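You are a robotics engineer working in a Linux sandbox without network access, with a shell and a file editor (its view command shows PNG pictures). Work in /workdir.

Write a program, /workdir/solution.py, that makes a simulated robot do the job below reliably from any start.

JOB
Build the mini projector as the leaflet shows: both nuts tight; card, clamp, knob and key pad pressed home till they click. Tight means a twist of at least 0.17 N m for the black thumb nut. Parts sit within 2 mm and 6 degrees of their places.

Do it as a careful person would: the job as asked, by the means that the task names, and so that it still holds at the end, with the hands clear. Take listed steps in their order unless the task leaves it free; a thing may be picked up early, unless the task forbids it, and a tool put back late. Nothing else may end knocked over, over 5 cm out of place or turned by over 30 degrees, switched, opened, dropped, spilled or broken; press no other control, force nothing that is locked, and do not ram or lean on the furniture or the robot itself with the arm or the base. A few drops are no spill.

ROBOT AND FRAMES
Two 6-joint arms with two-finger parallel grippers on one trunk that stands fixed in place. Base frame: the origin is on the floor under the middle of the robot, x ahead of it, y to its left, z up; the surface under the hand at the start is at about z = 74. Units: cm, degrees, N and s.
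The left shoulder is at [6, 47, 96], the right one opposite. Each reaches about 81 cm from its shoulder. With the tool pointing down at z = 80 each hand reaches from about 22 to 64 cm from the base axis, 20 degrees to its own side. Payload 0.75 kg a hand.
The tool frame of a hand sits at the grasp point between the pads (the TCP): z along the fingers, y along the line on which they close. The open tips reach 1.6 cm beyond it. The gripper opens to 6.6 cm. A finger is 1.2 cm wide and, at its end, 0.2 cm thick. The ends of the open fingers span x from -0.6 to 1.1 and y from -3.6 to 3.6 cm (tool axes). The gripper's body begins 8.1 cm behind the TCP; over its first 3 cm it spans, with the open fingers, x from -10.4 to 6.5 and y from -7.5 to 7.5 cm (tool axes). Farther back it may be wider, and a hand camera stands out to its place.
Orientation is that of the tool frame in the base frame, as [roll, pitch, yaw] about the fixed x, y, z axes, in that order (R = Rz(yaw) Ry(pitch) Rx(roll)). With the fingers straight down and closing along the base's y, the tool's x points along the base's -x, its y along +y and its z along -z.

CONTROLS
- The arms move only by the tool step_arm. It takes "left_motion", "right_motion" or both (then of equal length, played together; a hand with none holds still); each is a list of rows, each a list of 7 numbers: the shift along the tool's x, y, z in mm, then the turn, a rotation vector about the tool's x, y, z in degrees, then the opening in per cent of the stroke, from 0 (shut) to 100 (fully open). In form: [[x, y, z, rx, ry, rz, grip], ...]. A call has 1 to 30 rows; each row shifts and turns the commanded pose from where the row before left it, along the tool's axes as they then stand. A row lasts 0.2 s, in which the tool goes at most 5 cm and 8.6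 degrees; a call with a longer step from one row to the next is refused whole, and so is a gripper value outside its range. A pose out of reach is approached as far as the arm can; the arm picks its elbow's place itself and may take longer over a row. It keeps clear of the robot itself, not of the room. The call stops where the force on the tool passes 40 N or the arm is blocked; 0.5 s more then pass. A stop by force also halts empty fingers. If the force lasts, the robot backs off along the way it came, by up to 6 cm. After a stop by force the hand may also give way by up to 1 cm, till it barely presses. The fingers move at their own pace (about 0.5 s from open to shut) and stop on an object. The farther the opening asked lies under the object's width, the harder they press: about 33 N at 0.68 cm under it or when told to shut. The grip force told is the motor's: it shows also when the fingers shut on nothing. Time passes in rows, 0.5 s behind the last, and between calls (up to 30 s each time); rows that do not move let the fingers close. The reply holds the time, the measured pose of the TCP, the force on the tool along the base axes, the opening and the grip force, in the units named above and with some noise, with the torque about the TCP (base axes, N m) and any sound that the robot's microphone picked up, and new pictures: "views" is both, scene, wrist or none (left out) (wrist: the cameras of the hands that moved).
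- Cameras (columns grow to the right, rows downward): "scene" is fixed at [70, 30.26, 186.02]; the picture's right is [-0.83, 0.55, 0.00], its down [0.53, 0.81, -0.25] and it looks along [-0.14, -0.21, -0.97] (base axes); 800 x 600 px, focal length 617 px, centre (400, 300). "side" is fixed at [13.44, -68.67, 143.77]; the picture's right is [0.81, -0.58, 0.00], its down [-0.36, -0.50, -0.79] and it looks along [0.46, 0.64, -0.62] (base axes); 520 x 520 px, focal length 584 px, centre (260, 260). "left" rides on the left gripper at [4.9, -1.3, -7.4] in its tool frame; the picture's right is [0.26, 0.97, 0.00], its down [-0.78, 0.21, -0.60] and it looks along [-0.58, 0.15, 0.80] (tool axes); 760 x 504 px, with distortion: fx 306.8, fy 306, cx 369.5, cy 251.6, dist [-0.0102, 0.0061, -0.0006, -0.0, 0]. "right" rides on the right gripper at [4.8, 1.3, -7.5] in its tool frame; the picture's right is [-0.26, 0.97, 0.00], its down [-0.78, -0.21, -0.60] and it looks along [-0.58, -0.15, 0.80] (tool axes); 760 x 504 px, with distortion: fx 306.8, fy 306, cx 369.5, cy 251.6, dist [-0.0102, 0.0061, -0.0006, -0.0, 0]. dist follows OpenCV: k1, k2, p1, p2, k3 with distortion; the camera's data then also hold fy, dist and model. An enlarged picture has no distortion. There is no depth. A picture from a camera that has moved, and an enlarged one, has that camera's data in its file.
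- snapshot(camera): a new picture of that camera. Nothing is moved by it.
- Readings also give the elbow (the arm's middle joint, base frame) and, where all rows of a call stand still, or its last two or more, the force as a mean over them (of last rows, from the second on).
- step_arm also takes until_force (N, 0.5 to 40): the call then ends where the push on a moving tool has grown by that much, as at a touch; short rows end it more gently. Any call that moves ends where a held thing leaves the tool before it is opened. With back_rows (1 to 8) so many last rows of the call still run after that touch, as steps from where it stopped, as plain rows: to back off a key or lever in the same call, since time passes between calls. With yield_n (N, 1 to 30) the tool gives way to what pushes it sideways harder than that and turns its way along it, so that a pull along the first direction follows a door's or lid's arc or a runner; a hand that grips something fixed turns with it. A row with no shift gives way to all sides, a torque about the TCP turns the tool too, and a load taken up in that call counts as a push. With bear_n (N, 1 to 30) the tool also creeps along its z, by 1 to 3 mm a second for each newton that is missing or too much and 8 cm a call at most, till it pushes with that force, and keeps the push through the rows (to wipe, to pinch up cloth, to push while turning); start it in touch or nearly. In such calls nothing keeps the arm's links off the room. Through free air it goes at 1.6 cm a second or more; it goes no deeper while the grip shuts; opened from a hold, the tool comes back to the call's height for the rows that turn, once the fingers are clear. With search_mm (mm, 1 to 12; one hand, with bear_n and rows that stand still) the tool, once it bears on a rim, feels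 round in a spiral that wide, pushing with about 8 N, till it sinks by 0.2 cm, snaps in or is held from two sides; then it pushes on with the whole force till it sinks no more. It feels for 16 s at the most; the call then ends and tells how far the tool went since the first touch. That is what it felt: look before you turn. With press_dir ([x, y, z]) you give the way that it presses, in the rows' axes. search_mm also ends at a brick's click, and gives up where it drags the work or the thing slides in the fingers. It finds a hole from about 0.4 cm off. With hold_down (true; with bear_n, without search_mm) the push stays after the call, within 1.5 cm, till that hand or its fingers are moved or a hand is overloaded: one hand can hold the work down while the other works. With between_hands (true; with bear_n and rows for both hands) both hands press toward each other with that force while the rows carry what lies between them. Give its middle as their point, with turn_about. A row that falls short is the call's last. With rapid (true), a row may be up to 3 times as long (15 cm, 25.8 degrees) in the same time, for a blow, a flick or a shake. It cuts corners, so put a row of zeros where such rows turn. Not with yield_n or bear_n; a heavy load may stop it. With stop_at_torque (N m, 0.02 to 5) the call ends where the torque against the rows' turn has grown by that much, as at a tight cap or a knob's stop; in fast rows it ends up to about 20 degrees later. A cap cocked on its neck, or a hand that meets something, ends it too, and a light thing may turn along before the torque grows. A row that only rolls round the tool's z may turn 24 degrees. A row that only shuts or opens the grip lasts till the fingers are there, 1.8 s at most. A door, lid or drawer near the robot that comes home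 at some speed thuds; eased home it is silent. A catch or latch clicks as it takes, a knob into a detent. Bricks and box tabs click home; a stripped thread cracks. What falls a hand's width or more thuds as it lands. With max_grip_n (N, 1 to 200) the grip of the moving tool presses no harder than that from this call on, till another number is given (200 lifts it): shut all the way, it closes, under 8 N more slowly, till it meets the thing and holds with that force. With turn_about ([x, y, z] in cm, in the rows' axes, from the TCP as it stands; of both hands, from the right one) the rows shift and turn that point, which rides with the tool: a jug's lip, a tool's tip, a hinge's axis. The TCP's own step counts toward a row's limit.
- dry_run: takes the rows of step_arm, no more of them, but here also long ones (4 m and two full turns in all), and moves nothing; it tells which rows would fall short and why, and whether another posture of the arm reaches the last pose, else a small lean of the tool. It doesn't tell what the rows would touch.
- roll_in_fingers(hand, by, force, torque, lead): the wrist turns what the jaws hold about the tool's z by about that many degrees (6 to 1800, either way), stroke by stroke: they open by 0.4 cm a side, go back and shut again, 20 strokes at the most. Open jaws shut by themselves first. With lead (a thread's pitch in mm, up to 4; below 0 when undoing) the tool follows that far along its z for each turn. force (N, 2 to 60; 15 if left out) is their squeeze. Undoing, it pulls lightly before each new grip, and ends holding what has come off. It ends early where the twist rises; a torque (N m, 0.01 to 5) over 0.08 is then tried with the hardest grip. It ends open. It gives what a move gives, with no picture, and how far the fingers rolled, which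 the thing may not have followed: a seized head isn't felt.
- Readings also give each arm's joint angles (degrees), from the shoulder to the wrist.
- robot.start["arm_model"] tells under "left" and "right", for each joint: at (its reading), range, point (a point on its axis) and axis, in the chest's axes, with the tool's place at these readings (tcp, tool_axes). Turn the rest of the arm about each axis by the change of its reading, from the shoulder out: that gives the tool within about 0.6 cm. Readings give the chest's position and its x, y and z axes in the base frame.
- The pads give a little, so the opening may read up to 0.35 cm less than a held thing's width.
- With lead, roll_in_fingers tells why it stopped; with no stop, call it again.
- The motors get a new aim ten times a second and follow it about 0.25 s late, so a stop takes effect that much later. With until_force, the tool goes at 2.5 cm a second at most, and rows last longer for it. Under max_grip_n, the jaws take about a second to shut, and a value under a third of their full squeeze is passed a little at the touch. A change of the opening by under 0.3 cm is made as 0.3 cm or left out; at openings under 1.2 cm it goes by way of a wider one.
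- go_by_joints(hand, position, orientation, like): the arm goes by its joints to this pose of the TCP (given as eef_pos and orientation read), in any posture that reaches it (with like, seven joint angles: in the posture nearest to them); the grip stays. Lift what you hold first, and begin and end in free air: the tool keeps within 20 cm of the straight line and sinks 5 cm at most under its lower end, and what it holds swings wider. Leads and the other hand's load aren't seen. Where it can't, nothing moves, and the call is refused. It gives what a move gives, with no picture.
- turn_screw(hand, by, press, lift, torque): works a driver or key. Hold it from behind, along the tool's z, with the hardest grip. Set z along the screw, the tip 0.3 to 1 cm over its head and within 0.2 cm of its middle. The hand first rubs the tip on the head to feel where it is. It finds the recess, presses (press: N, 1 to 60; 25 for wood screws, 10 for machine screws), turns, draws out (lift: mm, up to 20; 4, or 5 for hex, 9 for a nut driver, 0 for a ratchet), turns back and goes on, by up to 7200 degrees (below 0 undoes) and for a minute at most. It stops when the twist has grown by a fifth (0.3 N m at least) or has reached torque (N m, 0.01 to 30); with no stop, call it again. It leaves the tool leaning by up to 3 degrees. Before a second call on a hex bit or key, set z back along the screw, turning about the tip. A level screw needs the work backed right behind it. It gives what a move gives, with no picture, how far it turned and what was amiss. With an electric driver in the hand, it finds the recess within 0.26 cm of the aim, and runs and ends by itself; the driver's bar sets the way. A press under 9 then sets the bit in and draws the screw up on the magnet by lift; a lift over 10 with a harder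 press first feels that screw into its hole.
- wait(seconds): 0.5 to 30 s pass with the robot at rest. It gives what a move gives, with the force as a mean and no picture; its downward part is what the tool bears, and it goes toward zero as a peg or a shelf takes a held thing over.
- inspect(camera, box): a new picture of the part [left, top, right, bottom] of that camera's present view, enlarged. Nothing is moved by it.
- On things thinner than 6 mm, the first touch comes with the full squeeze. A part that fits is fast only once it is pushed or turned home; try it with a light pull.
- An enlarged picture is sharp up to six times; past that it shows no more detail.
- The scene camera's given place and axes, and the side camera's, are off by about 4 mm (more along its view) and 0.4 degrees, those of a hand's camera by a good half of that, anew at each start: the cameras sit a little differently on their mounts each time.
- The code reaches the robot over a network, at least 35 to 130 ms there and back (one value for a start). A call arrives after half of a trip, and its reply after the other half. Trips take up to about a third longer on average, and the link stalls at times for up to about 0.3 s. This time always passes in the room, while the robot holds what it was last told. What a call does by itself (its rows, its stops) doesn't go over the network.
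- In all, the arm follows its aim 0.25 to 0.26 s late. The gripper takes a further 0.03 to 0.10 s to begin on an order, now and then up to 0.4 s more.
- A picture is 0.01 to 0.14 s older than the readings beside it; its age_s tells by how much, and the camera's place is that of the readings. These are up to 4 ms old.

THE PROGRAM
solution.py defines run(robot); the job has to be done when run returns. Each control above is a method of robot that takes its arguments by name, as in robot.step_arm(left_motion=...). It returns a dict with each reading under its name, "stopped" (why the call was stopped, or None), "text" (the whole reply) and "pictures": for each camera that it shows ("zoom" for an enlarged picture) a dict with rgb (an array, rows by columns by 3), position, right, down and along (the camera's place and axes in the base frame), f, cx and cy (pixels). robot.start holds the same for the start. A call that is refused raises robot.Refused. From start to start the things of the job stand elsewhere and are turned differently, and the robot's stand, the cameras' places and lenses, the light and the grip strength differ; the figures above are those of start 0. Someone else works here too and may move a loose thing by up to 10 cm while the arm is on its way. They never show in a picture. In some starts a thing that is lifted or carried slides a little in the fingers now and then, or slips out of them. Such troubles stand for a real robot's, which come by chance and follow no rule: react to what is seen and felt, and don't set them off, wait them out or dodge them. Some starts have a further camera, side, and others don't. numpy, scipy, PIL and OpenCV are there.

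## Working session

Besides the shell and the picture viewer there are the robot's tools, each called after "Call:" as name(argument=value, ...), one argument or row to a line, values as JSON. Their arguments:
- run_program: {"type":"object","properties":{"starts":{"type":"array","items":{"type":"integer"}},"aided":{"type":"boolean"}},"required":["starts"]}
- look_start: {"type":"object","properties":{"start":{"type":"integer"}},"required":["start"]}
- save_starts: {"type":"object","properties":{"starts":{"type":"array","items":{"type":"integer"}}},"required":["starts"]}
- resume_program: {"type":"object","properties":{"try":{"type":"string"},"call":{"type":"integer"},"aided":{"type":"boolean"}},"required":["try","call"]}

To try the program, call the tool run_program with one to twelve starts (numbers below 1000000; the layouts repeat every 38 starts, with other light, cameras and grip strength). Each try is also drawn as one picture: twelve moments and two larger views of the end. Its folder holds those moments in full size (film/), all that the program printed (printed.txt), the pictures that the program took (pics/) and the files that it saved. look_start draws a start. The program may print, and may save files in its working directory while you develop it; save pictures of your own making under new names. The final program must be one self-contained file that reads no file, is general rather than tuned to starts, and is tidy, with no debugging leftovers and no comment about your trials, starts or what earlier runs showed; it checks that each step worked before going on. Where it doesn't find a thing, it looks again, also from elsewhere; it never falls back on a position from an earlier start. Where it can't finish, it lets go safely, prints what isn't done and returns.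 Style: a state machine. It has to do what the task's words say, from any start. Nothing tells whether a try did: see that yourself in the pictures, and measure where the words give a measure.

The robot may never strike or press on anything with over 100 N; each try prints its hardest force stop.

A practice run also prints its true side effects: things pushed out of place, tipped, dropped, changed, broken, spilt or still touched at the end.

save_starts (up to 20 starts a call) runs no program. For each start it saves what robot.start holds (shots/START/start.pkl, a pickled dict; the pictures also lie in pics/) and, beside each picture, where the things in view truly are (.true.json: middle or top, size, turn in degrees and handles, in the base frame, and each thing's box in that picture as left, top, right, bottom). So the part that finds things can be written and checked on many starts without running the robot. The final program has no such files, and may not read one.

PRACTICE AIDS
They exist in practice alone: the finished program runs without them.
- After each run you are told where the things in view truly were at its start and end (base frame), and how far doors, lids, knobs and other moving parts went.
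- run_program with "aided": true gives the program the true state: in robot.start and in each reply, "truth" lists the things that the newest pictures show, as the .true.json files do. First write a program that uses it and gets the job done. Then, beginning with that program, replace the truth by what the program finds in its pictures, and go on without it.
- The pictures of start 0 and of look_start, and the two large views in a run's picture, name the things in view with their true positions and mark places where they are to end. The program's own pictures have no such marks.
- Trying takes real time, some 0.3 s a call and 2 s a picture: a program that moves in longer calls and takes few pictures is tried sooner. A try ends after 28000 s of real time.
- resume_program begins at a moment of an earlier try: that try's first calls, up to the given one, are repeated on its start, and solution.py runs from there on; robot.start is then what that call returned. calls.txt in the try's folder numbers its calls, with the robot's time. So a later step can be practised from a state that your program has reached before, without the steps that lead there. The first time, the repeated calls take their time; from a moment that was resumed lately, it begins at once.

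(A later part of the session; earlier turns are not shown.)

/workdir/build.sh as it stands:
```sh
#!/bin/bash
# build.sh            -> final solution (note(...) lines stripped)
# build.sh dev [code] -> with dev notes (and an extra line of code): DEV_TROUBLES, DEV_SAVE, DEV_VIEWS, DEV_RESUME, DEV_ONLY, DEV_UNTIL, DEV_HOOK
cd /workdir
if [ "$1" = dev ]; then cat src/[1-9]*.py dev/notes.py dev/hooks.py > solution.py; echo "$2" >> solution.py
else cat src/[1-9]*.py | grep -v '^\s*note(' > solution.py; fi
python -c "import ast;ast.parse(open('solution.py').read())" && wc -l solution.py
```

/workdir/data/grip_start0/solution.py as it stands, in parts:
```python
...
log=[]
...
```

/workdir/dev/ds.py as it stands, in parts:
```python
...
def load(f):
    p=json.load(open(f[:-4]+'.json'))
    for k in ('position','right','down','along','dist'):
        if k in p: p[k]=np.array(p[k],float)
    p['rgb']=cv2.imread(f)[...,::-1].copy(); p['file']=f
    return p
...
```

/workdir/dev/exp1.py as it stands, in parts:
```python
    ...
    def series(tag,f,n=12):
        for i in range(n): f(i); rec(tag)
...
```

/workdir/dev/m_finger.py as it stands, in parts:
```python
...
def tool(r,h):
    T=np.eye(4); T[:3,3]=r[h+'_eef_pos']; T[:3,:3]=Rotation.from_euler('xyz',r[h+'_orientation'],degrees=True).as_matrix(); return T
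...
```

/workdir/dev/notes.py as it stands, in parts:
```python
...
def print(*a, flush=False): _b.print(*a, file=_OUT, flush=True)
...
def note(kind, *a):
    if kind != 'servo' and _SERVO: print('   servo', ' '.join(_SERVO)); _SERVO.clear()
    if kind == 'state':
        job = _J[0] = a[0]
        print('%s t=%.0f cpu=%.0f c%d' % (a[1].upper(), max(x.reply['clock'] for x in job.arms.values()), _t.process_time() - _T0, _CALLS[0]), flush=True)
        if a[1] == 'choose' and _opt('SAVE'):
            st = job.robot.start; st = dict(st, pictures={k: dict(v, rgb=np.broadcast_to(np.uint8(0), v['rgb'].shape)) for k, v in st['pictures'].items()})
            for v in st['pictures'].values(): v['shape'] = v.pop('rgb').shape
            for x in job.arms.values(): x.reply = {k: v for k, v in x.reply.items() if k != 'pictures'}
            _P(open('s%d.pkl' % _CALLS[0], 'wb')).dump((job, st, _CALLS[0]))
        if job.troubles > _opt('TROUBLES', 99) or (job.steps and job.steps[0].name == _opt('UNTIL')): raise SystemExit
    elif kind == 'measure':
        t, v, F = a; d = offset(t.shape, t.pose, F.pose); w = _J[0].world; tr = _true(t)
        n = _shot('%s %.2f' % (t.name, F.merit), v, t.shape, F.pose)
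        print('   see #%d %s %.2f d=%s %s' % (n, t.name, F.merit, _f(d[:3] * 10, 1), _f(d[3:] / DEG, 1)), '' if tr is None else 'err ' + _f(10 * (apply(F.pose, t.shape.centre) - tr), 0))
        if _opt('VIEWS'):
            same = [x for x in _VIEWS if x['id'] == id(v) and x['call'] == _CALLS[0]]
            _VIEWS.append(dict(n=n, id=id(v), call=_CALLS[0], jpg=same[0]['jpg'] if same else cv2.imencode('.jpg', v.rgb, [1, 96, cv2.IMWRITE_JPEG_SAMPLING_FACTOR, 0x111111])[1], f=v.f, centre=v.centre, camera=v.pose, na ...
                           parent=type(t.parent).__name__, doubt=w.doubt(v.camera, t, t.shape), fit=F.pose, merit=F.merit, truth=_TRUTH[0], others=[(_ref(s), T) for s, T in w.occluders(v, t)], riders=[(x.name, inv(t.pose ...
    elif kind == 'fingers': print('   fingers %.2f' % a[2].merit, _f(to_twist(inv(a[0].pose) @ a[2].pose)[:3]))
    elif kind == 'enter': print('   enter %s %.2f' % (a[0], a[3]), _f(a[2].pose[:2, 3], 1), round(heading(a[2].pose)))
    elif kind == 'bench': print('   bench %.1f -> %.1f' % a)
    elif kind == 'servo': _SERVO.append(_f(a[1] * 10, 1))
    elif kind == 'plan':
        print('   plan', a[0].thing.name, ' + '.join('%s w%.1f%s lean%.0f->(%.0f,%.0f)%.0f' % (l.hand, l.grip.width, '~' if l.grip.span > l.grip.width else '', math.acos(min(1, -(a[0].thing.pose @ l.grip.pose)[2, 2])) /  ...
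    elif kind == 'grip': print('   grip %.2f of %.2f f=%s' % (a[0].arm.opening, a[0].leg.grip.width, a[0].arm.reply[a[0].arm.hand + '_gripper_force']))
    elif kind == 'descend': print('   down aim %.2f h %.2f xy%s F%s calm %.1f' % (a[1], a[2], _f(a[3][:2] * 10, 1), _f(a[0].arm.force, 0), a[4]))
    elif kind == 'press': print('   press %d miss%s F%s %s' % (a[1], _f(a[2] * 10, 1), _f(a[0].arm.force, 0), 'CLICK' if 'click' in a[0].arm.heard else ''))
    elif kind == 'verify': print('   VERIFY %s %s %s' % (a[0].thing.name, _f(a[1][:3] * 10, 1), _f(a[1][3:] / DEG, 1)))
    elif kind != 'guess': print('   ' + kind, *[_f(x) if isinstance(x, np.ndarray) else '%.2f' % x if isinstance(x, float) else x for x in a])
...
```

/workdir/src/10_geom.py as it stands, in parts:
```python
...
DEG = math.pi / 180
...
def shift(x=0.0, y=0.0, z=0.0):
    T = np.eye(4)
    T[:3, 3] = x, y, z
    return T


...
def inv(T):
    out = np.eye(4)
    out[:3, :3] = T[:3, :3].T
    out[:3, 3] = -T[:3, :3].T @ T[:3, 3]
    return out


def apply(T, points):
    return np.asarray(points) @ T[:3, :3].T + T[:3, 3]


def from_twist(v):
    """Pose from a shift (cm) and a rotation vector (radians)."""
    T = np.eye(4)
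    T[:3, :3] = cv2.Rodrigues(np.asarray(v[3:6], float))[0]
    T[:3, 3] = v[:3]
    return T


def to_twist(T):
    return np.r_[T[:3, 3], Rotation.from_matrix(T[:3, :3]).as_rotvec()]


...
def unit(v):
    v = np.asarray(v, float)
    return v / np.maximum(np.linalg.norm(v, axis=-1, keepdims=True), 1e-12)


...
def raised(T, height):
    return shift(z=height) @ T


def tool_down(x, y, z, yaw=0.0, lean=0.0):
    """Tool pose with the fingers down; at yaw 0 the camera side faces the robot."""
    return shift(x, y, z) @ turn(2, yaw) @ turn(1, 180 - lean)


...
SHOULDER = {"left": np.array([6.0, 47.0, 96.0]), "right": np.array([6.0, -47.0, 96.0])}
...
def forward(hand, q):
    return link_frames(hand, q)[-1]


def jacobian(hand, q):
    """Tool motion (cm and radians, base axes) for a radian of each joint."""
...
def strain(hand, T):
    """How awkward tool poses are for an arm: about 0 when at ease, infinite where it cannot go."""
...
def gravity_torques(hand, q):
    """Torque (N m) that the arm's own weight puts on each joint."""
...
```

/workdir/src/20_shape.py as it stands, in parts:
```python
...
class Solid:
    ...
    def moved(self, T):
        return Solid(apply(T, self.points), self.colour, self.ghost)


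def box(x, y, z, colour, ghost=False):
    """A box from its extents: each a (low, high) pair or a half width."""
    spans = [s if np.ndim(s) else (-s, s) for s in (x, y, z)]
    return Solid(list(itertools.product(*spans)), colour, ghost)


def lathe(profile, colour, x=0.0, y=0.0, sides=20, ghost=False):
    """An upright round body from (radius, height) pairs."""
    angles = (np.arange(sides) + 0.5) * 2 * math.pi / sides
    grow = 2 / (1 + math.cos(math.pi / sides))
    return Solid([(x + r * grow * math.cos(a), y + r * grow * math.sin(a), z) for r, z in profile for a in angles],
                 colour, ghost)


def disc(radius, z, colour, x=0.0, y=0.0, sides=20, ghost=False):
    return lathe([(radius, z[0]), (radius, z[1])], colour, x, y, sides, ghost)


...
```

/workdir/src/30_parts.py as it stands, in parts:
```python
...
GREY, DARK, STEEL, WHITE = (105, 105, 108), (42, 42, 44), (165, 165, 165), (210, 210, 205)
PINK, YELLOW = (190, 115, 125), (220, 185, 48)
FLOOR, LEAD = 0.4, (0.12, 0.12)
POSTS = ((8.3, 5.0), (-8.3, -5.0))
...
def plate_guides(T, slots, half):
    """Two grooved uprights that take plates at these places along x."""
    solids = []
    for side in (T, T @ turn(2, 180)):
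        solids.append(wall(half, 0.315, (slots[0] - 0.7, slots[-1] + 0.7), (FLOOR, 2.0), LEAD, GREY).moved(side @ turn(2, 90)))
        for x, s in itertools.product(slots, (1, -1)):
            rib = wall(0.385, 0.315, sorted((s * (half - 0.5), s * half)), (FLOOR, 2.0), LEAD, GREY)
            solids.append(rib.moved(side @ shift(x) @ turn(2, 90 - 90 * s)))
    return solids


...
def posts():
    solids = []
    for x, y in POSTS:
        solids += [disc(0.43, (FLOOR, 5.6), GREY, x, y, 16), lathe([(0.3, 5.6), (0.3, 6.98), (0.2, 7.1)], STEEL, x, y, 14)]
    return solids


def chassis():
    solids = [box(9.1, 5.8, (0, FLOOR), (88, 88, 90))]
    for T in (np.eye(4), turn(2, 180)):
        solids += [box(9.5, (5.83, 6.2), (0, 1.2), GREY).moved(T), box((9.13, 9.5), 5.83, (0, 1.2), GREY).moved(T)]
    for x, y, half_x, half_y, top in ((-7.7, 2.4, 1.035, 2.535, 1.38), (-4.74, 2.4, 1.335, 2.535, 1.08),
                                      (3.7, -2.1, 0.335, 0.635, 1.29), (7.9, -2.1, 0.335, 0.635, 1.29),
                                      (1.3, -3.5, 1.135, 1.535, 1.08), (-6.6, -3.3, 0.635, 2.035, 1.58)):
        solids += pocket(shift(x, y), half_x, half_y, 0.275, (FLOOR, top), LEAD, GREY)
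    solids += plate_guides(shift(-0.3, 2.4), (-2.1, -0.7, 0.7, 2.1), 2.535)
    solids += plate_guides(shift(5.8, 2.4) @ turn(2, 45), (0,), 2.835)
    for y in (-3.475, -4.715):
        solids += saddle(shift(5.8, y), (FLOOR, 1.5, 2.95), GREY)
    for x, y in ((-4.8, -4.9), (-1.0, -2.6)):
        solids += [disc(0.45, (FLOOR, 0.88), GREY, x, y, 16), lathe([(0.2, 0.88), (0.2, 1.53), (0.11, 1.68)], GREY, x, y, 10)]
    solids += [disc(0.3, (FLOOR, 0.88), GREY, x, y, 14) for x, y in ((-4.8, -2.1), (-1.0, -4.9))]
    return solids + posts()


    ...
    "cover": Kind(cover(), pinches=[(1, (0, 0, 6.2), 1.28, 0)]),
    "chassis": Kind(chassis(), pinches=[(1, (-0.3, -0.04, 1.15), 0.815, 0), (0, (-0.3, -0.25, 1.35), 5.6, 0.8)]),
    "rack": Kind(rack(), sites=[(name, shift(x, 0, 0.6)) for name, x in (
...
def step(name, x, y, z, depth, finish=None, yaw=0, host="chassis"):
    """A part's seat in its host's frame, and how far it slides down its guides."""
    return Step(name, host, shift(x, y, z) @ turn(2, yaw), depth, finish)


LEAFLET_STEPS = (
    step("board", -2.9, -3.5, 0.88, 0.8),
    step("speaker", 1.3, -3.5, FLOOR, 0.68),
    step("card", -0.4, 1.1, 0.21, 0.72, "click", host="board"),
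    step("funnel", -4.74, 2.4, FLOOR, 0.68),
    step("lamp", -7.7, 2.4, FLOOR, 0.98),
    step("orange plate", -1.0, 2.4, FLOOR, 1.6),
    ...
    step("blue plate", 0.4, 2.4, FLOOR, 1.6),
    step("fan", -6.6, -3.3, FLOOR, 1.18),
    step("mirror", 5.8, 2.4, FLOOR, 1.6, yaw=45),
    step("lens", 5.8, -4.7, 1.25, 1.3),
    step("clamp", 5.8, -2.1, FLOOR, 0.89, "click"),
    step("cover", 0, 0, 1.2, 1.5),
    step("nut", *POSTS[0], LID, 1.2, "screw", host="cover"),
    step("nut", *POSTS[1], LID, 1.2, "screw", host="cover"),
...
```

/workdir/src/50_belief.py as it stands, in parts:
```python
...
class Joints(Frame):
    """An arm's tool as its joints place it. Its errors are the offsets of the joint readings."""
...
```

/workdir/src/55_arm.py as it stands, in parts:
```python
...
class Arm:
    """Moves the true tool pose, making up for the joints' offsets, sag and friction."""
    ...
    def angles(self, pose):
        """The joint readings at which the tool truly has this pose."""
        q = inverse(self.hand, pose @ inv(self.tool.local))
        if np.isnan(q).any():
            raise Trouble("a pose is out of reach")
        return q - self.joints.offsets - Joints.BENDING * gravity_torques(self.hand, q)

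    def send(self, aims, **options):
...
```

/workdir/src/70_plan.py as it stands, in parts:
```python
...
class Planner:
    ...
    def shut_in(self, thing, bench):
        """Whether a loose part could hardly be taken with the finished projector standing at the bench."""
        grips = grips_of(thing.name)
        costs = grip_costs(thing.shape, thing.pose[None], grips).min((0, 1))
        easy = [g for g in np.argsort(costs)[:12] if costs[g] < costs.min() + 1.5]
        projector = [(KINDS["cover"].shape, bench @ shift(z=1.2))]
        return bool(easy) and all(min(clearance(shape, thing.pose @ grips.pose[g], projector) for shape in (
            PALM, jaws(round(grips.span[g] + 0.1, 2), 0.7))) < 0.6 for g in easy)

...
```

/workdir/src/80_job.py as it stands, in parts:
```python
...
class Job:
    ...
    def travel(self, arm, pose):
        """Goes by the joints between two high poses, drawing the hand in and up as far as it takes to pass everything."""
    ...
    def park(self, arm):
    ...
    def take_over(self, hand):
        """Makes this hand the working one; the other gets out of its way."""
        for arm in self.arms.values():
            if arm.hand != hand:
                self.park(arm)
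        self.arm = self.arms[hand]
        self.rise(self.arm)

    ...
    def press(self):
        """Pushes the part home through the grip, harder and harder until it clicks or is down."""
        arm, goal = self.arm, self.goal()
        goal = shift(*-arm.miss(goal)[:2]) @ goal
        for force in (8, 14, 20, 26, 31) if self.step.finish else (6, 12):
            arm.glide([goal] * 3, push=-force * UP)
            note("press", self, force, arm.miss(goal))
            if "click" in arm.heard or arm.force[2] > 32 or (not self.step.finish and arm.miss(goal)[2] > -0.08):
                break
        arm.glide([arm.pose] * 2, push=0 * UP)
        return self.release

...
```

View /tmp/a.png

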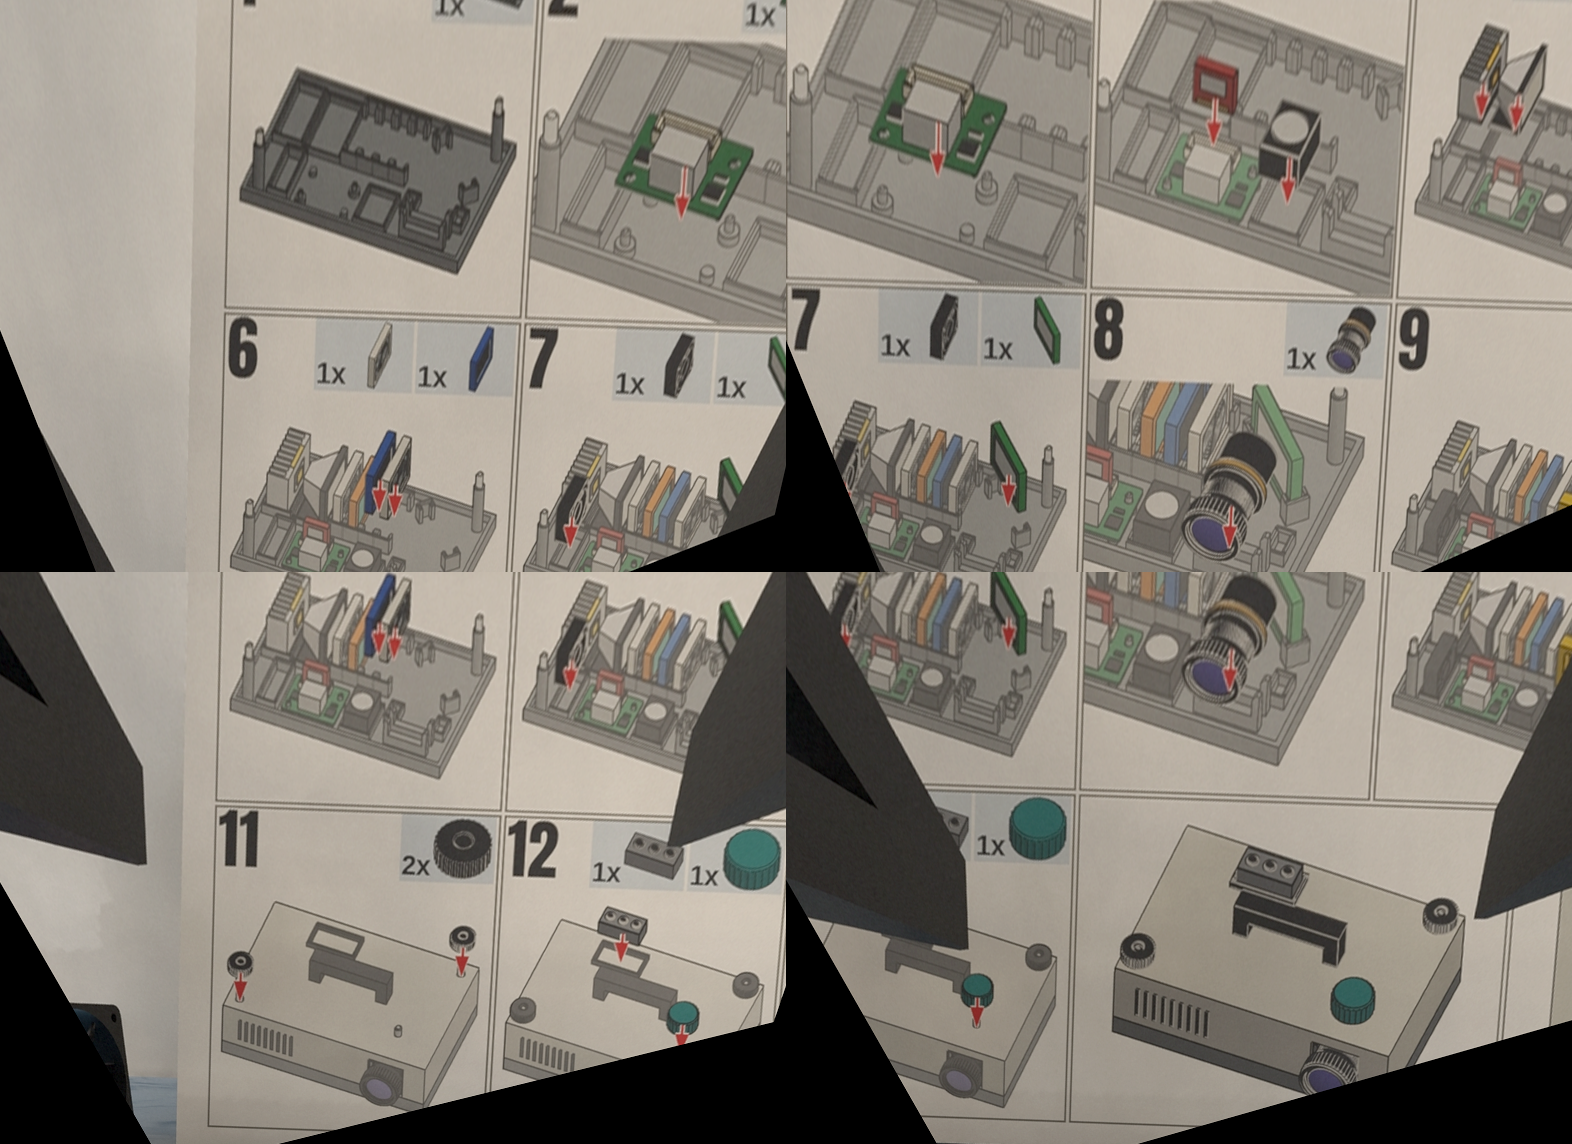

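View /tmp/b.png

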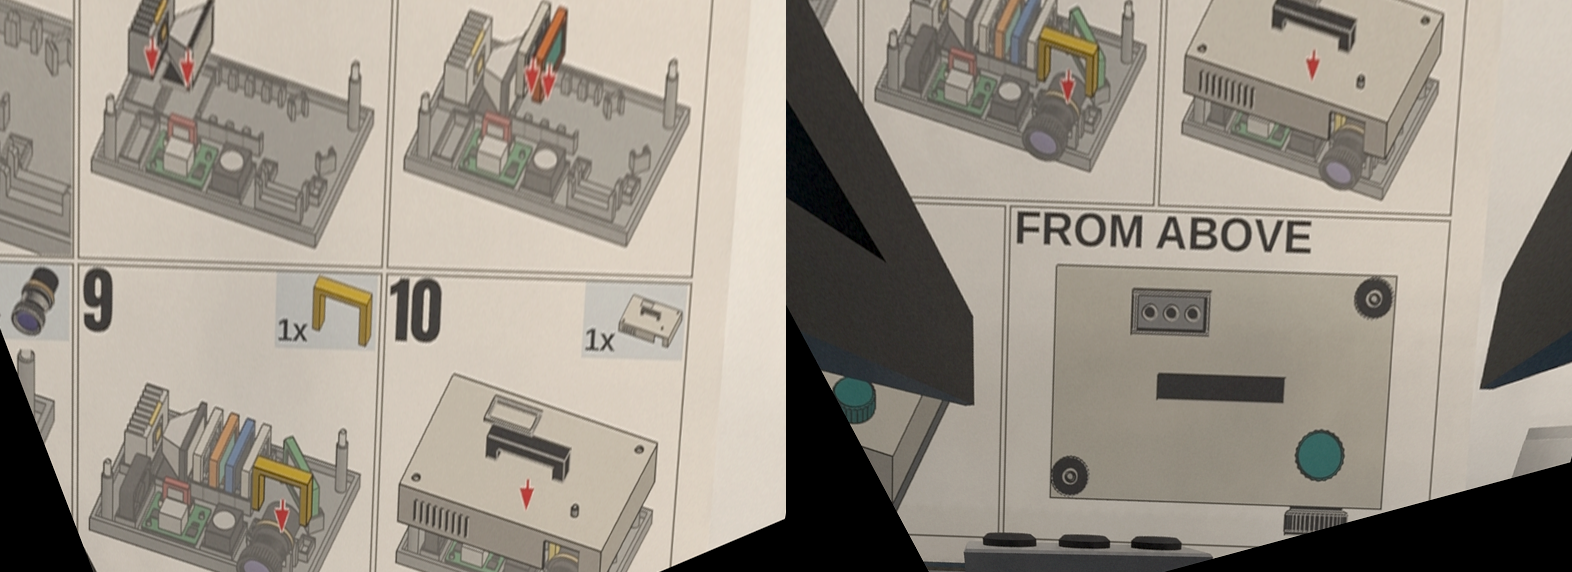

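```bash
cd /workdir; python - <<'EOF'
import re
p='src/30_parts.py'; s=open(p).read()
s=s.replace("FLOOR, LEAD = 0.4, (0.12, 0.12)","FLOOR, RIM, LEAD = 0.8, 1.6, (0.12, 0.12)")
s=s.replace("(FLOOR, 2.0), LEAD, GREY)","(FLOOR, 2.4), LEAD, GREY)")
s=s.replace("disc(0.43, (FLOOR, 5.6), GREY, x, y, 16), lathe([(0.3, 5.6),","disc(0.43, (FLOOR, 5.9), GREY, x, y, 16), lathe([(0.3, 5.9),")
s=s.replace("(0, FLOOR), (88, 88, 90))]","(0, FLOOR), (71, 71, 73))]")
s=s.replace("box(9.5, (5.83, 6.2), (0, 1.2), GREY).moved(T), box((9.13, 9.5), 5.83, (0, 1.2), GREY)","box(9.5, (5.82, 6.2), (0, RIM), GREY).moved(T), box((9.12, 9.5), 5.82, (0, RIM), GREY)")
s=s.replace("2.535, 1.38)","2.535, 1.8)").replace("2.535, 1.08)","2.535, 1.5)").replace("0.635, 1.29)","0.635, 1.7)").replace("1.535, 1.08)","1.535, 1.5)").replace("2.035, 1.58)","2.035, 2.0)")
s=s.replace("(FLOOR, 1.5, 2.95)","(FLOOR, 1.9, 3.4)")
s=s.replace("disc(0.45, (FLOOR, 0.88), GREY, x, y, 16), lathe([(0.2, 0.88), (0.2, 1.53), (0.11, 1.68)]","disc(0.45, (FLOOR, 1.3), GREY, x, y, 16), lathe([(0.2, 1.3), (0.2, 1.95), (0.11, 2.1)]")
s=s.replace("disc(0.3, (FLOOR, 0.88)","disc(0.3, (FLOOR, 1.3)")
s=s.replace("(-0.3, -0.04, 1.15), 0.815, 0), (0, (-0.3, -0.25, 1.35)","(-0.3, -0.04, 1.55), 0.815, 0), (0, (-0.3, -0.25, 1.75)")
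s=s.replace('step("board", -2.9, -3.5, 0.88, 0.8)','step("board", -2.9, -3.5, 1.3, 0.8)').replace('step("lens", 5.8, -4.7, 1.25, 1.3)','step("lens", 5.8, -4.7, 1.65, 1.3)')
s=s.replace('step("cover", 0, 0, 1.2, 1.5)','step("cover", 0, 0, RIM, 1.2)').replace("LID, 1.2, \"screw\"","LID, 0.8, \"screw\"")
s=s.replace("FLOOR, 0.68)","FLOOR, 0.7)").replace("FLOOR, 0.98)","FLOOR, 1.0)").replace("FLOOR, 1.18)","FLOOR, 1.2)").replace("FLOOR, 0.89,","FLOOR, 0.9,")
open(p,'w').write(s)
p='src/70_plan.py'; s=open(p).read()
s=s.replace("bench @ shift(z=1.2)","bench @ shift(z=RIM)")
open(p,'w').write(s)
p='dev/notes.py'; s=open(p).read()
s=s.replace("'click' in a[0].arm.heard","'snap' in a[0].arm.heard")
open(p,'w').write(s)
p='src/80_job.py'; s=open(p).read()
s=s.replace('"click" in arm.heard','"snap" in arm.heard')
open(p,'w').write(s)
EOF
cat > /tmp/ctl.py <<'EOF'
def ctl(job):
    for arm in job.arms.values(): job.park(arm)
    job.take_over('left'); arm = job.arm
    rng = np.random.default_rng(int(job.robot.start['left_eef_pos'][0] * 100))
    foot = np.array([0, 0, 3.0])
    st = dict(bias=np.zeros(6))
    def cmd(q, way, extra=0):
        A = forward(arm.hand, q + arm.SAG * gravity_torques(arm.hand, q) + arm.FRICTION * way + extra)
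        c = apply(A, foot)
        return shift(*c) @ from_twist(st['bias']) @ shift(*-c) @ A
    def err(P):
        c = apply(arm.pose, foot)
        return to_twist(shift(*-c) @ P @ inv(arm.pose) @ shift(*c))
    def true(q): return forward(arm.hand, q + arm.joints.offsets + Joints.BENDING * gravity_torques(arm.hand, q)) @ arm.tool.local
    out = []
    for k in range(24):
        while True:
            P = tool_down(rng.uniform(30, 48), rng.uniform(-5, 30), 86, rng.uniform(-110, 60), rng.choice([0, 12, 25]))
            if strain('left', P) < 1.5: break
        arm.lag = np.zeros(6); st['bias'] = np.zeros(6)
        job.travel(arm, raised(P, 5)); arm.lag = np.zeros(6)
        q = arm.angles(P); nat = q - arm.angles(raised(P, 1.0))
        way = np.where(np.abs(nat) > 0.05, np.sign(nat), arm.way)
        rec = []; mode = k % 3; t0 = arm.reply['clock']
        if mode == 0:
            qs = [arm.angles(raised(P, h)) for h in (3.5, 2, 1, 0.4, 0.1, 0)]
            back = -way * (2 * arm.FRICTION + 0.3)
            arm.send([cmd(x, way, back * f * (np.abs(nat) < 0.4)) for x, f in zip(qs, (1, 1, 0.6, 0.2, 0.05, 0))]); rec.append(err(P))
            for g in (1, 0.7, 0.7):
                st['bias'] += g * err(P)
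                arm.send([cmd(q, way, back * f) for f in (0.7, 1, 1, 0.4, 0.12, 0)]); rec.append(err(P))
        elif mode == 1:
            d = way * np.maximum(np.abs(nat) * 1.5, [0.5, 0.5, 0.5, 0.3, 0.3, 0.8])
            s0 = 2.0
            for s, g in ((1, 1), (0.55, 0.8), (0.25, 0.7), (0, 0.5)):
                ss = np.linspace(s0, s, 5 if s == 1 else 3)[1:] if s < 1 else [2.4, 2, 1.6, 1.25, 1.05, 1]
                arm.send([cmd(q - x * d, way) for x in ss]); e = err(true(q - s * d)); rec.append(e); st['bias'] += g * e; s0 = s
        else:
            h0 = 5
            for h, g in ((2.0, 1), (1.2, 1), (0.55, 1), (0, 1)):
                hs = np.linspace(h0, h, 5 if h == 2 else 3)[1:]
                arm.send([cmd(arm.angles(raised(P, x)), way) for x in hs]); e = err(raised(P, h)); rec.append(e); st['bias'] += g * e; h0 = h
        if mode == 0: st['bias'] += 0.5 * err(P)
        for h in (-0.3, -0.6):
            arm.send([cmd(arm.angles(raised(P, x)), way) for x in (h + 0.15, h)]); rec.append(err(raised(P, h))); st['bias'] += 0.4 * rec[-1]
        arm.way = way
        r = unit(P[:2, 3] - SHOULDER['left'][:2]); R = np.array([[r[0], r[1]], [-r[1], r[0]]])
        rec = np.array(rec); rec[:, :2] = rec[:, :2] @ R.T
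        out.append((mode, nat, rec, arm.reply['clock'] - t0))
    pickle.dump(out, open('ctl.pkl', 'wb'))
    raise SystemExit
EOF
./build.sh dev "$(cat /tmp/ctl.py)
DEV_HOOK=ctl"
```

```text
2179 solution.py
```

Call:
run_program(
  starts=[5,8],
  aided=true,
)

```text
start 5: the program ran to its end; ended at 268 s after 171 calls; force stops 0; side effects: none; picture: runs/021_start5/film.png
truly, at the start (base frame, cm): projector chassis middle [44.6, 11.3, 77.5], turned 85.0 degrees; finned lamp block middle [39.8, 28.6, 76.2], turned 104.0 degrees; reflector funnel middle [52.8, 53.0, 76.2], turned 70.0 degrees; grooved lens plate middle [48.0, 41.0, 76.8], turned -90.0 degrees; orange heat filter middle [48.0, 33.0, 76.8], turned -90.0 degrees; blue picture panel middle [48.0, 45.0, 76.8], turned -90.0 degrees; grooved lens plate middle [48.0, 29.0, 76.8], turned -90.0 degrees; green framed mirror middle [48.0, 37.0, 76.8], turned -90.0 degrees; cooling fan middle [54.2, -6.9, 76.0], turned -43.0 degrees; green main board middle [56.8, 21.4, 75.0], turned 75.0 degrees; speaker middle [40.0, 50.5, 75.1], turned 68.0 degrees; projector lens middle [29.5, 6.8, 75.8], turned -100.0 degrees; white projector cover middle [54.4, -30.3, 77.4], turned 87.0 degrees; red driver card middle [23.6, 25.0, 75.8], turned -121.0 degrees; yellow lens clamp middle [58.2, -14.2, 74.6], turned 67.0 degrees; black thumb nut middle [57.5, -0.2, 74.6], turned 139.0 degrees
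truly, at the end (base frame, cm): projector chassis middle [44.6, 11.3, 77.5], turned 85.0 degrees; finned lamp block middle [39.8, 28.6, 76.2], turned 104.0 degrees; reflector funnel middle [52.8, 53.0, 76.2], turned 70.0 degrees; grooved lens plate middle [48.0, 41.0, 76.8], turned -90.0 degrees; orange heat filter middle [48.0, 33.0, 76.8], turned -90.0 degrees; blue picture panel middle [48.0, 45.0, 76.8], turned -90.0 degrees; grooved lens plate middle [48.0, 29.0, 76.8], turned -90.0 degrees; green framed mirror middle [48.0, 37.0, 76.8], turned -90.0 degrees; cooling fan middle [54.2, -6.9, 76.0], turned -43.0 degrees; green main board middle [56.8, 21.4, 75.0], turned 75.0 degrees; speaker middle [40.0, 50.5, 75.1], turned 68.0 degrees; projector lens middle [29.5, 6.8, 75.8], turned -100.0 degrees; white projector cover middle [54.4, -30.3, 77.4], turned 87.0 degrees; red driver card middle [23.6, 25.0, 75.8], turned -121.0 degrees; yellow lens clamp middle [58.2, -14.2, 74.6], turned 67.0 degrees; black thumb nut middle [57.5, -0.2, 74.6], turned 139.0 degrees

start 8: the program ran to its end; ended at 268 s after 171 calls; force stops 0; side effects: none; picture: runs/021_start8/film.png
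truly, at the start (base frame, cm): projector chassis middle [47.0, 2.7, 77.5], turned -54.0 degrees; finned lamp block middle [30.9, 50.7, 76.2], turned -28.0 degrees; reflector funnel middle [57.6, 48.9, 76.2], turned 82.0 degrees; grooved lens plate middle [48.6, 34.3, 76.8], turned -66.0 degrees; orange heat filter middle [51.7, 27.0, 76.8], turned -66.0 degrees; blue picture panel middle [47.0, 38.0, 76.8], turned -66.0 degrees; grooved lens plate middle [53.3, 23.3, 76.8], turned -66.0 degrees; green framed mirror middle [50.2, 30.7, 76.8], turned -66.0 degrees; cooling fan middle [35.4, 39.8, 76.0], turned -106.0 degrees; green main board middle [26.1, 5.0, 75.0], turned -17.0 degrees; speaker middle [36.5, 46.2, 75.1], turned 108.0 degrees; projector lens middle [59.3, -14.7, 75.8], turned -175.0 degrees; white projector cover middle [52.6, -27.8, 77.4], turned 167.0 degrees; red driver card middle [24.8, 13.9, 75.8], turned -111.0 degrees; yellow lens clamp middle [36.4, -29.4, 74.6], turned -21.0 degrees; black thumb nut middle [30.2, -39.6, 74.6], turned -70.0 degrees
truly, at the end (base frame, cm): projector chassis middle [47.0, 2.7, 77.5], turned -54.0 degrees; finned lamp block middle [30.9, 50.7, 76.2], turned -28.0 degrees; reflector funnel middle [57.6, 48.9, 76.2], turned 82.0 degrees; grooved lens plate middle [48.6, 34.3, 76.8], turned -66.0 degrees; orange heat filter middle [51.7, 27.0, 76.8], turned -66.0 degrees; blue picture panel middle [47.0, 38.0, 76.8], turned -66.0 degrees; grooved lens plate middle [53.3, 23.3, 76.8], turned -66.0 degrees; green framed mirror middle [50.2, 30.7, 76.8], turned -66.0 degrees; cooling fan middle [35.4, 39.8, 76.0], turned -106.0 degrees; green main board middle [26.1, 5.0, 75.0], turned -17.0 degrees; speaker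 middle [36.5, 46.2, 75.1], turned 108.0 degrees; projector lens middle [59.3, -14.7, 75.8], turned -175.0 degrees; white projector cover middle [52.6, -27.8, 77.4], turned 167.0 degrees; red driver card middle [24.8, 13.9, 75.8], turned -111.0 degrees; yellow lens clamp middle [36.4, -29.4, 74.6], turned -21.0 degrees; black thumb nut middle [30.2, -39.6, 74.6], turned -70.0 degrees
```

```bash
cd /workdir; cat > dev/ctl2.py <<'EOF'
import pickle,numpy as np,sys,glob
np.set_printoptions(precision=2,suppress=True,linewidth=200)
O=sum([pickle.load(open(f,'rb')) for f in glob.glob('/workdir/runs/%s_*/ctl.pkl'%sys.argv[1])],[])
for m in sorted({o[0] for o in O}):
    R=np.array([o[2] for o in O if o[0]==m]); print('mode',m,len(R),'time',np.mean([o[3] for o in O if o[0]==m]))
    for k,n in enumerate(('rad','tan','z')): print('  ',n,'rms',np.sqrt((R[:,:,k]**2).mean(0))*10,'mean',R[:,:,k].mean(0)*10)
    print('   yaw',np.sqrt((R[:,:,5]**2).mean(0))*57.3,'tilt',np.sqrt((R[:,:,3:5]**2).sum(2).mean(0))*57.3,'max',np.hypot(R[:,:,0],R[:,:,1]).max(0)*10)
EOF
python dev/ctl2.py 021; tail -3 runs/021_start5/log.txt
```

```text
mode 0 16 time 9.331249999999999
   rad rms [1.32 1.17 1.1  0.63 1.04 1.2 ] mean [-0.89 -0.4  -0.22  0.06  0.59  0.33]
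   tan rms [1.1  0.81 0.58 0.77 0.7  0.8 ] mean [-0.11  0.05  0.05  0.06  0.06  0.09]
   z rms [1.6  1.73 1.02 0.74 1.1  1.46] mean [-0.33  0.31  0.38 -0.04  0.31  0.02]
   yaw [0.22 0.18 0.17 0.18 0.12 0.18] tilt [0.38 0.37 0.23 0.21 0.29 0.32] max [2.96 2.26 2.56 1.93 2.26 3.11]
mode 1 16 time 6.843749999999999
   rad rms [1.43 0.81 0.95 0.74 0.67 0.6 ] mean [-1.22  0.04  0.07  0.13  0.15  0.21]
   tan rms [1.2  0.63 1.17 0.77 0.63 0.49] mean [-0.43 -0.12  0.35  0.22  0.15  0.07]
   z rms [1.87 0.64 1.49 1.02 0.56 0.76] mean [ 0.57 -0.31 -0.01  0.05  0.37  0.11]
   yaw [0.21 0.19 0.23 0.16 0.17 0.18] tilt [0.3  0.27 0.26 0.27 0.21 0.26] max [2.91 2.37 2.84 2.13 1.94 1.68]
mode 2 16 time 6.456250000000001
   rad rms [1.38 0.53 1.06 1.28 1.47 1.07] mean [-1.15  0.14  0.31  0.21  0.32 -0.16]
   tan rms [1.35 0.83 0.9  1.06 1.06 1.14] mean [ 0.26  0.37  0.3   0.2  -0.02 -0.27]
   z rms [2.64 0.99 1.3  2.24 1.92 1.29] mean [-0.19  0.35  0.66  0.64  0.6  -0.08]
   yaw [0.17 0.2  0.2  0.13 0.33 0.24] tilt [0.35 0.25 0.34 0.39 0.4  0.39] max [2.7  2.31 3.25 3.03 4.09 2.65]
dev stop
```

```bash
cd /workdir/dev; export OMP_NUM_THREADS=1 OPENBLAS_NUM_THREADS=1; cat > ctl3.py <<'EOF'
from ctl import *
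for path in ('/workdir/runs/021_start5/log.pkl','/workdir/runs/021_start8/log.pkl','/workdir/data/v/016_0_log.pkl'):
    L={c:r for c,n,k,r in pickle.load(open(path,'rb'))}
    S=series(path,'left')
    Y=np.array([s['cmd']-s['q'] for s in S]); G=np.array([s['tau'] for s in S])
    W=np.array([np.r_[L[s['c']]['left_contact_force'],L[s['c']]['left_wrist_torque']] for s in S])
    Tq=np.array([(jacobian('left',s['q'])*np.array([.01,.01,.01,1,1,1])[:,None]).T@w for s,w in zip(S,W)])
    print(path,len(S)); res=[]
    for j in range(6):
        A=np.c_[Tq[:,j],G[:,j],np.ones(len(S))]; c=np.linalg.lstsq(A,Y[:,j],rcond=None)[0]; r=Y[:,j]-A@c; res.append(r)
        print(j+1,'1/k %.2f sag %.3f c %.2f res %.3f  torque sd %.3f'%(*c,r.std(),Tq[:,j].std()), 'abs torque pct',np.percentile(np.abs(Tq[:,j]),[10,50,90]))
    res=np.array(res).T; print(np.corrcoef(res.T).round(2)[1:3])
    E=np.array([jacobian('left',s['q'])@r*DEG for s,r in zip(S,res)]); print('cart',E.std(0)*[10,10,10,57,57,57])
    if '021_start5' in path:
        for s,t,r in list(zip(S,Tq,res))[8:24]: print(s['c'],'dq',(s['q']-s['q0']).round(2),'tq',t.round(2),'res',r.round(2))
EOF
python ctl3.py
```

```text
/workdir/runs/021_start5/log.pkl 169
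1 1/k -0.26 sag 0.000 c -0.13 res 0.306  torque sd 0.252 abs torque pct [0.033 0.143 0.424]
2 1/k -0.47 sag -0.038 c -0.37 res 0.439  torque sd 0.350 abs torque pct [0.068 0.354 0.719]
3 1/k -0.33 sag -0.448 c 1.64 res 0.337  torque sd 0.466 abs torque pct [0.097 0.403 0.838]
4 1/k -0.15 sag -0.626 c 0.03 res 0.158  torque sd 0.097 abs torque pct [0.01  0.056 0.164]
5 1/k -0.20 sag -0.190 c 0.09 res 0.277  torque sd 0.318 abs torque pct [0.023 0.141 0.571]
6 1/k -3.58 sag 151.675 c -0.01 res 0.248  torque sd 0.031 abs torque pct [0.005 0.027 0.05 ]
[[-0.06  1.   -0.3   0.03  0.12 -0.02]
 [ 0.09 -0.3   1.   -0.06 -0.67  0.15]]
cart [2.313 1.848 3.765 0.345 0.304 0.344]
11 dq [ -5.9  -23.65  29.04 -13.22  -3.54 152.05] tq [-0.13  0.29 -0.52 -0.13 -0.49 -0.05] res [-0.28 -0.76  0.17 -0.11 -0.32 -0.05]
12 dq [ 0.58  3.25  3.25 -0.71 -6.1   1.76] tq [ 0.09 -0.5  -0.4  -0.01 -0.02 -0.01] res [-0.3   0.14 -0.29 -0.05  0.09 -0.18]
13 dq [-0.44  0.52  0.26 -0.13 -0.83 -0.11] tq [-0.2  -0.23 -0.38 -0.09 -0.11 -0.01] res [-0.36  0.37 -0.31  0.04  0.11 -0.08]
14 dq [-0.01  0.68  0.03 -0.05 -0.5   0.16] tq [-0.37 -0.47 -0.28 -0.16  0.05  0.03] res [-0.53  0.13 -0.05  0.04 -0.05  0.27]
15 dq [-0.23  0.46  0.15 -0.18 -0.49  0.58] tq [ 0.05 -0.46 -0.42  0.01 -0.05  0.04] res [-0.4  -0.01  0.15  0.19 -0.32  0.07]
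16 dq [-0.13  0.2   0.32  0.23 -0.68 -0.04] tq [ 0.06 -0.47 -0.3  -0.04  0.01 -0.03] res [-0.28  0.02  0.2  -0.06 -0.26 -0.15]
17 dq [-0.05  0.15  0.22  0.05 -0.42 -0.09] tq [ 0.06 -0.47 -0.48 -0.01 -0.09  0.01] res [-0.2   0.16  0.16 -0.25 -0.38  0.23]
18 dq [ -10.4     3.25  -17.17   23.06    2.83 -148.98] tq [-0.01  0.53  1.08 -0.07  0.56  0.01] res [-0.27  0.43  0.06  0.08 -0.16 -0.59]
19 dq [-0.03  2.12  2.76  0.7  -5.22 -1.18] tq [ 0.06  0.06 -0.01  0.02  0.02  0.03] res [-0.22  0.37  0.2  -0.12 -0.07 -0.22]
20 dq [-0.13  0.51  0.66 -0.06 -0.89 -0.45] tq [ 0.14 -0.56 -0.55  0.11 -0.15  0.04] res [-0.19  0.25 -0.05 -0.14 -0.18 -0.03]
21 dq [-0.04  0.79  0.58  0.18 -1.34 -0.33] tq [-0.2  -0.96 -0.78 -0.04 -0.18 -0.01] res [-0.24  0.02 -0.36 -0.25  0.1   0.02]
22 dq [-0.02  0.46  0.16  0.09 -0.62 -0.16] tq [-0.09 -0.3  -0.21 -0.02 -0.01  0.03] res [-0.14  0.33 -0.21 -0.32  0.2   0.4 ]
23 dq [ 0.    0.49 -0.01 -0.16 -0.08  0.23] tq [ 0.19 -0.19  0.11  0.08  0.17 -0.01] res [-0.01  0.17  0.05 -0.14 -0.06  0.09]
24 dq [ 0.    0.24 -0.06  0.01 -0.19  0.07] tq [-0.18 -0.23 -0.01 -0.07  0.07 -0.02] res [-0.08  0.11  0.31 -0.05 -0.45 -0.15]
25 dq [ 17.12   1.22 -10.85 -29.9   -0.23  95.45] tq [-0.35  0.26  0.79 -0.04  0.46 -0.06] res [ 0.53  0.18  0.15 -0.32 -0.26  0.36]
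26 dq [ 0.23  3.76  3.8  -2.78 -7.1   4.3 ] tq [-0.25 -0.53 -0.47 -0.08 -0.11  0.04] res [ 0.32  0.04  0.14  0.02 -0.23  0.02]
/workdir/runs/021_start8/log.pkl 169
1 1/k -0.23 sag 0.000 c -0.01 res 0.279  torque sd 0.258 abs torque pct [0.033 0.156 0.408]
2 1/k -0.49 sag -0.023 c -0.46 res 0.316  torque sd 0.348 abs torque pct [0.064 0.301 0.689]
3 1/k -0.31 sag -0.372 c 1.32 res 0.315  torque sd 0.440 abs torque pct [0.063 0.324 0.756]
4 1/k 0.08 sag -0.575 c 0.14 res 0.190  torque sd 0.097 abs torque pct [0.015 0.059 0.164]
5 1/k -0.09 sag -0.384 c 0.05 res 0.245  torque sd 0.273 abs torque pct [0.025 0.108 0.513]
6 1/k -5.81 sag 230.500 c 0.10 res 0.298  torque sd 0.029 abs torque pct [0.003 0.02  0.05 ]
[[-0.09  1.   -0.15  0.    0.21 -0.09]
 [ 0.08 -0.15  1.   -0.06 -0.78  0.06]]
cart [1.835 1.782 2.685 0.282 0.298 0.328]
/workdir/data/v/016_0_log.pkl 501
1 1/k -0.35 sag 0.000 c -0.08 res 0.260  torque sd 0.279 abs torque pct [0.033 0.172 0.464]
2 1/k -0.26 sag -0.046 c -0.64 res 0.646  torque sd 2.157 abs torque pct [0.066 0.369 1.474]
3 1/k -0.27 sag -0.096 c -0.01 res 0.413  torque sd 1.425 abs torque pct [0.082 0.492 1.086]
4 1/k -0.18 sag 0.186 c 0.08 res 0.159  torque sd 0.105 abs torque pct [0.014 0.068 0.168]
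5 1/k -0.20 sag 0.688 c 0.06 res 0.309  torque sd 0.483 abs torque pct [0.036 0.295 0.724]
6 1/k -5.08 sag 8.162 c -0.03 res 0.283  torque sd 0.031 abs torque pct [0.001 0.02  0.05 ]
[[ 0.08  1.   -0.04 -0.05  0.3  -0.01]
 [-0.15 -0.04  1.   -0.02 -0.74 -0.05]]
cart [2.274 2.328 6.036 0.561 0.536 0.343]
```

```bash
cd /workdir/dev; export OMP_NUM_THREADS=1 OPENBLAS_NUM_THREADS=1; cat > ctl4.py <<'EOF'
from ctl import *
S=series('/workdir/runs/021_start8/log.pkl','left')
np.set_printoptions(precision=2,suppress=True,linewidth=200,formatter={'float':lambda x:'%5.2f'%x})
for a,s in zip(S,S[1:]):
    if 33<=s['c']<=66:
        dc=s['cmd']-a['cmd']
        e=to_twist(inv(s['P'])@s['aim']); 
        print(s['c'],s['n'],'dcmd',np.clip(dc,-9,9),'dq',np.clip(s['q']-s['q0'],-9,9),'lag',s['cmd']-s['q']-Arm.SAG*s['tau'])
EOF
python ctl4.py
```

```text
33 6 dcmd [ 0.50  4.09  2.99  0.30 -5.96  0.80] dq [ 0.54  2.66  3.14  0.31 -6.00  0.91] lag [-0.30  0.67  0.46  0.09  0.06 -0.24]
34 2 dcmd [-0.28  0.57  0.51  0.07 -0.84 -0.30] dq [-0.24  0.36  0.75  0.01 -1.01 -0.35] lag [-0.34  0.88  0.21  0.15  0.24 -0.19]
35 2 dcmd [-0.18  0.58  0.11 -0.04 -0.56 -0.20] dq [-0.22  0.62  0.04  0.01 -0.36 -0.23] lag [-0.29  0.84  0.27  0.10  0.04 -0.17]
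36 2 dcmd [-0.10  0.34  0.26 -0.10 -0.70 -0.18] dq [-0.05  0.44  0.05 -0.01 -0.68 -0.15] lag [-0.34  0.75  0.48  0.01  0.02 -0.20]
37 2 dcmd [-0.02  0.23  0.29 -0.05 -0.50 -0.01] dq [-0.04  0.22  0.44  0.00 -0.56 -0.04] lag [-0.33  0.76  0.33 -0.04  0.08 -0.18]
38 2 dcmd [-0.00  0.27  0.16 -0.04 -0.45  0.01] dq [-0.03  0.23  0.06  0.00 -0.28 -0.03] lag [-0.30  0.80  0.43 -0.09 -0.09 -0.14]
39 15 dcmd [ 9.00  9.00 -9.00  3.37  8.37 -9.00] dq [ 9.00  9.00 -9.00  2.97  8.08 -9.00] lag [ 0.07  0.81 -0.45  0.26  0.30 -0.55]
40 4 dcmd [ 0.00  1.53  3.91  0.12 -4.92 -0.29] dq [ 0.03  1.30  3.26  0.19 -4.74 -0.38] lag [ 0.04  1.05  0.18  0.19  0.12 -0.46]
41 2 dcmd [-0.21  0.84  0.47  0.10 -0.91 -0.24] dq [-0.01  0.92  0.36  0.18 -0.93 -0.65] lag [-0.16  0.97  0.29  0.11  0.14 -0.05]
42 2 dcmd [-0.19  0.35  0.62 -0.06 -0.92  0.36] dq [-0.02  0.46  0.30  0.05 -0.54  0.02] lag [-0.34  0.87  0.62  0.00 -0.24  0.29]
43 2 dcmd [-0.18  0.27  0.73 -0.08 -1.16  0.29] dq [-0.02  0.22  0.86 -0.30 -1.37  0.36] lag [-0.49  0.92  0.48  0.22 -0.02  0.21]
44 2 dcmd [-0.16  0.26  0.09  0.24 -0.21 -0.11] dq [-0.31  0.28  0.17  0.42 -0.25  0.24] lag [-0.34  0.89  0.40  0.03  0.01 -0.14]
45 2 dcmd [ 0.06  0.21  0.17 -0.05 -0.40 -0.18] dq [-0.09  0.17  0.38 -0.06 -0.68  0.02] lag [-0.19  0.93  0.18  0.04  0.29 -0.33]
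46 9 dcmd [-9.00 -9.00  9.00 -3.69  6.27 -9.00] dq [-9.00 -9.00  9.00 -3.89  6.17 -9.00] lag [-0.34 -0.52  0.40  0.23  0.28 -0.58]
47 6 dcmd [-0.00  5.83  3.96 -0.01 -8.65 -0.00] dq [-0.02  4.71  3.71  0.40 -8.08 -0.19] lag [-0.32  0.63  0.60 -0.18 -0.30 -0.39]
48 6 dcmd [-0.07 -0.07  0.20 -0.06 -0.15 -0.09] dq [-0.15 -0.03  0.39 -0.17 -0.64 -0.26] lag [-0.24  0.59  0.41 -0.06  0.18 -0.21]
49 6 dcmd [ 0.06 -0.03 -0.14  0.08  0.34  0.13] dq [ 0.03 -0.14 -0.21  0.09  0.56 -0.12] lag [-0.21  0.70  0.48 -0.08 -0.03  0.04]
50 6 dcmd [ 0.04  0.07  0.01  0.01 -0.05  0.21] dq [-0.04  0.19 -0.13 -0.00 -0.06  0.56] lag [-0.12  0.58  0.62 -0.06 -0.02 -0.31]
51 2 dcmd [ 0.05  0.26  0.26  0.02 -0.49 -0.13] dq [-0.01  0.24  0.31 -0.17 -0.55 -0.22] lag [-0.06  0.60  0.56  0.13  0.04 -0.22]
52 2 dcmd [ 0.04  0.30  0.19  0.08 -0.47 -0.02] dq [-0.02  0.29  0.32  0.00 -0.47 -0.02] lag [ 0.00  0.61  0.43  0.20  0.04 -0.22]
53 17 dcmd [-9.00 -9.00  9.00 -0.00  3.32  9.00] dq [-9.00 -9.00  9.00  0.14  3.12  9.00] lag [-0.33 -0.48  0.37  0.14  0.26  0.69]
54 6 dcmd [ 0.50  5.30  3.21 -0.30 -7.37 -0.80] dq [ 0.45  4.43  2.98 -0.52 -7.11 -0.23] lag [-0.28  0.42  0.54  0.36 -0.00  0.12]
55 2 dcmd [-0.26  0.59  0.65  0.38 -1.22  0.17] dq [-0.23  0.38  0.86  0.29 -1.45  0.10] lag [-0.32  0.63  0.32  0.46  0.23  0.19]
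56 2 dcmd [-0.17  0.76  0.15  0.16 -0.73  0.30] dq [-0.20  0.91  0.03  0.33 -0.62  0.39] lag [-0.29  0.48  0.43  0.29  0.13  0.10]
57 2 dcmd [-0.11  0.41  0.33 -0.02 -0.80  0.14] dq [-0.29  0.49  0.24  0.12 -0.77 -0.17] lag [-0.12  0.41  0.52  0.14  0.09  0.41]
58 2 dcmd [ 0.09  0.35  0.26 -0.10 -0.63  0.14] dq [ 0.04  0.23  0.49 -0.05 -0.81  0.07] lag [-0.06  0.52  0.29  0.10  0.27  0.48]
59 2 dcmd [ 0.06  0.43  0.13 -0.06 -0.55  0.09] dq [ 0.01  0.37  0.08 -0.06 -0.54  0.15] lag [-0.02  0.59  0.34  0.10  0.26  0.42]
60 4 dcmd [ 8.28 -9.00 -1.34 -9.00  0.17  9.00] dq [ 7.65 -9.00 -0.69 -9.00  0.15  9.00] lag [ 0.61 -0.66 -0.23 -0.28  0.35  0.79]
61 4 dcmd [-0.00  4.96  3.58 -1.02 -6.51  1.47] dq [ 0.11  3.88  2.83 -1.49 -6.27  1.96] lag [ 0.50  0.45  0.47  0.18  0.10  0.30]
62 2 dcmd [ 0.25  0.80  0.72 -0.03 -1.42  0.45] dq [ 0.44  0.90  0.76 -0.43 -1.58  0.86] lag [ 0.31  0.36  0.41  0.57  0.26 -0.10]
63 2 dcmd [-0.19  0.80  0.44  0.11 -1.19 -0.03] dq [ 0.00  0.96  0.00  0.49 -0.68 -0.06] lag [ 0.12  0.21  0.84  0.19 -0.25 -0.07]
64 2 dcmd [-0.19  0.63  0.82 -0.67 -1.66  0.40] dq [-0.15  0.82  0.66 -0.04 -1.49 -0.04] lag [ 0.08  0.02  0.99 -0.44 -0.42  0.37]
65 2 dcmd [-0.04  0.25  0.36 -0.81 -0.79  0.67] dq [ 0.04 -0.06  0.86 -0.97 -1.43  0.01] lag [ 0.01  0.33  0.49 -0.28  0.22  1.03]
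66 2 dcmd [-0.03  0.56  0.00 -0.10 -0.37  0.47] dq [-0.05  0.46  0.12 -0.57 -0.47  1.16] lag [ 0.03  0.44  0.37  0.20  0.31  0.34]
```

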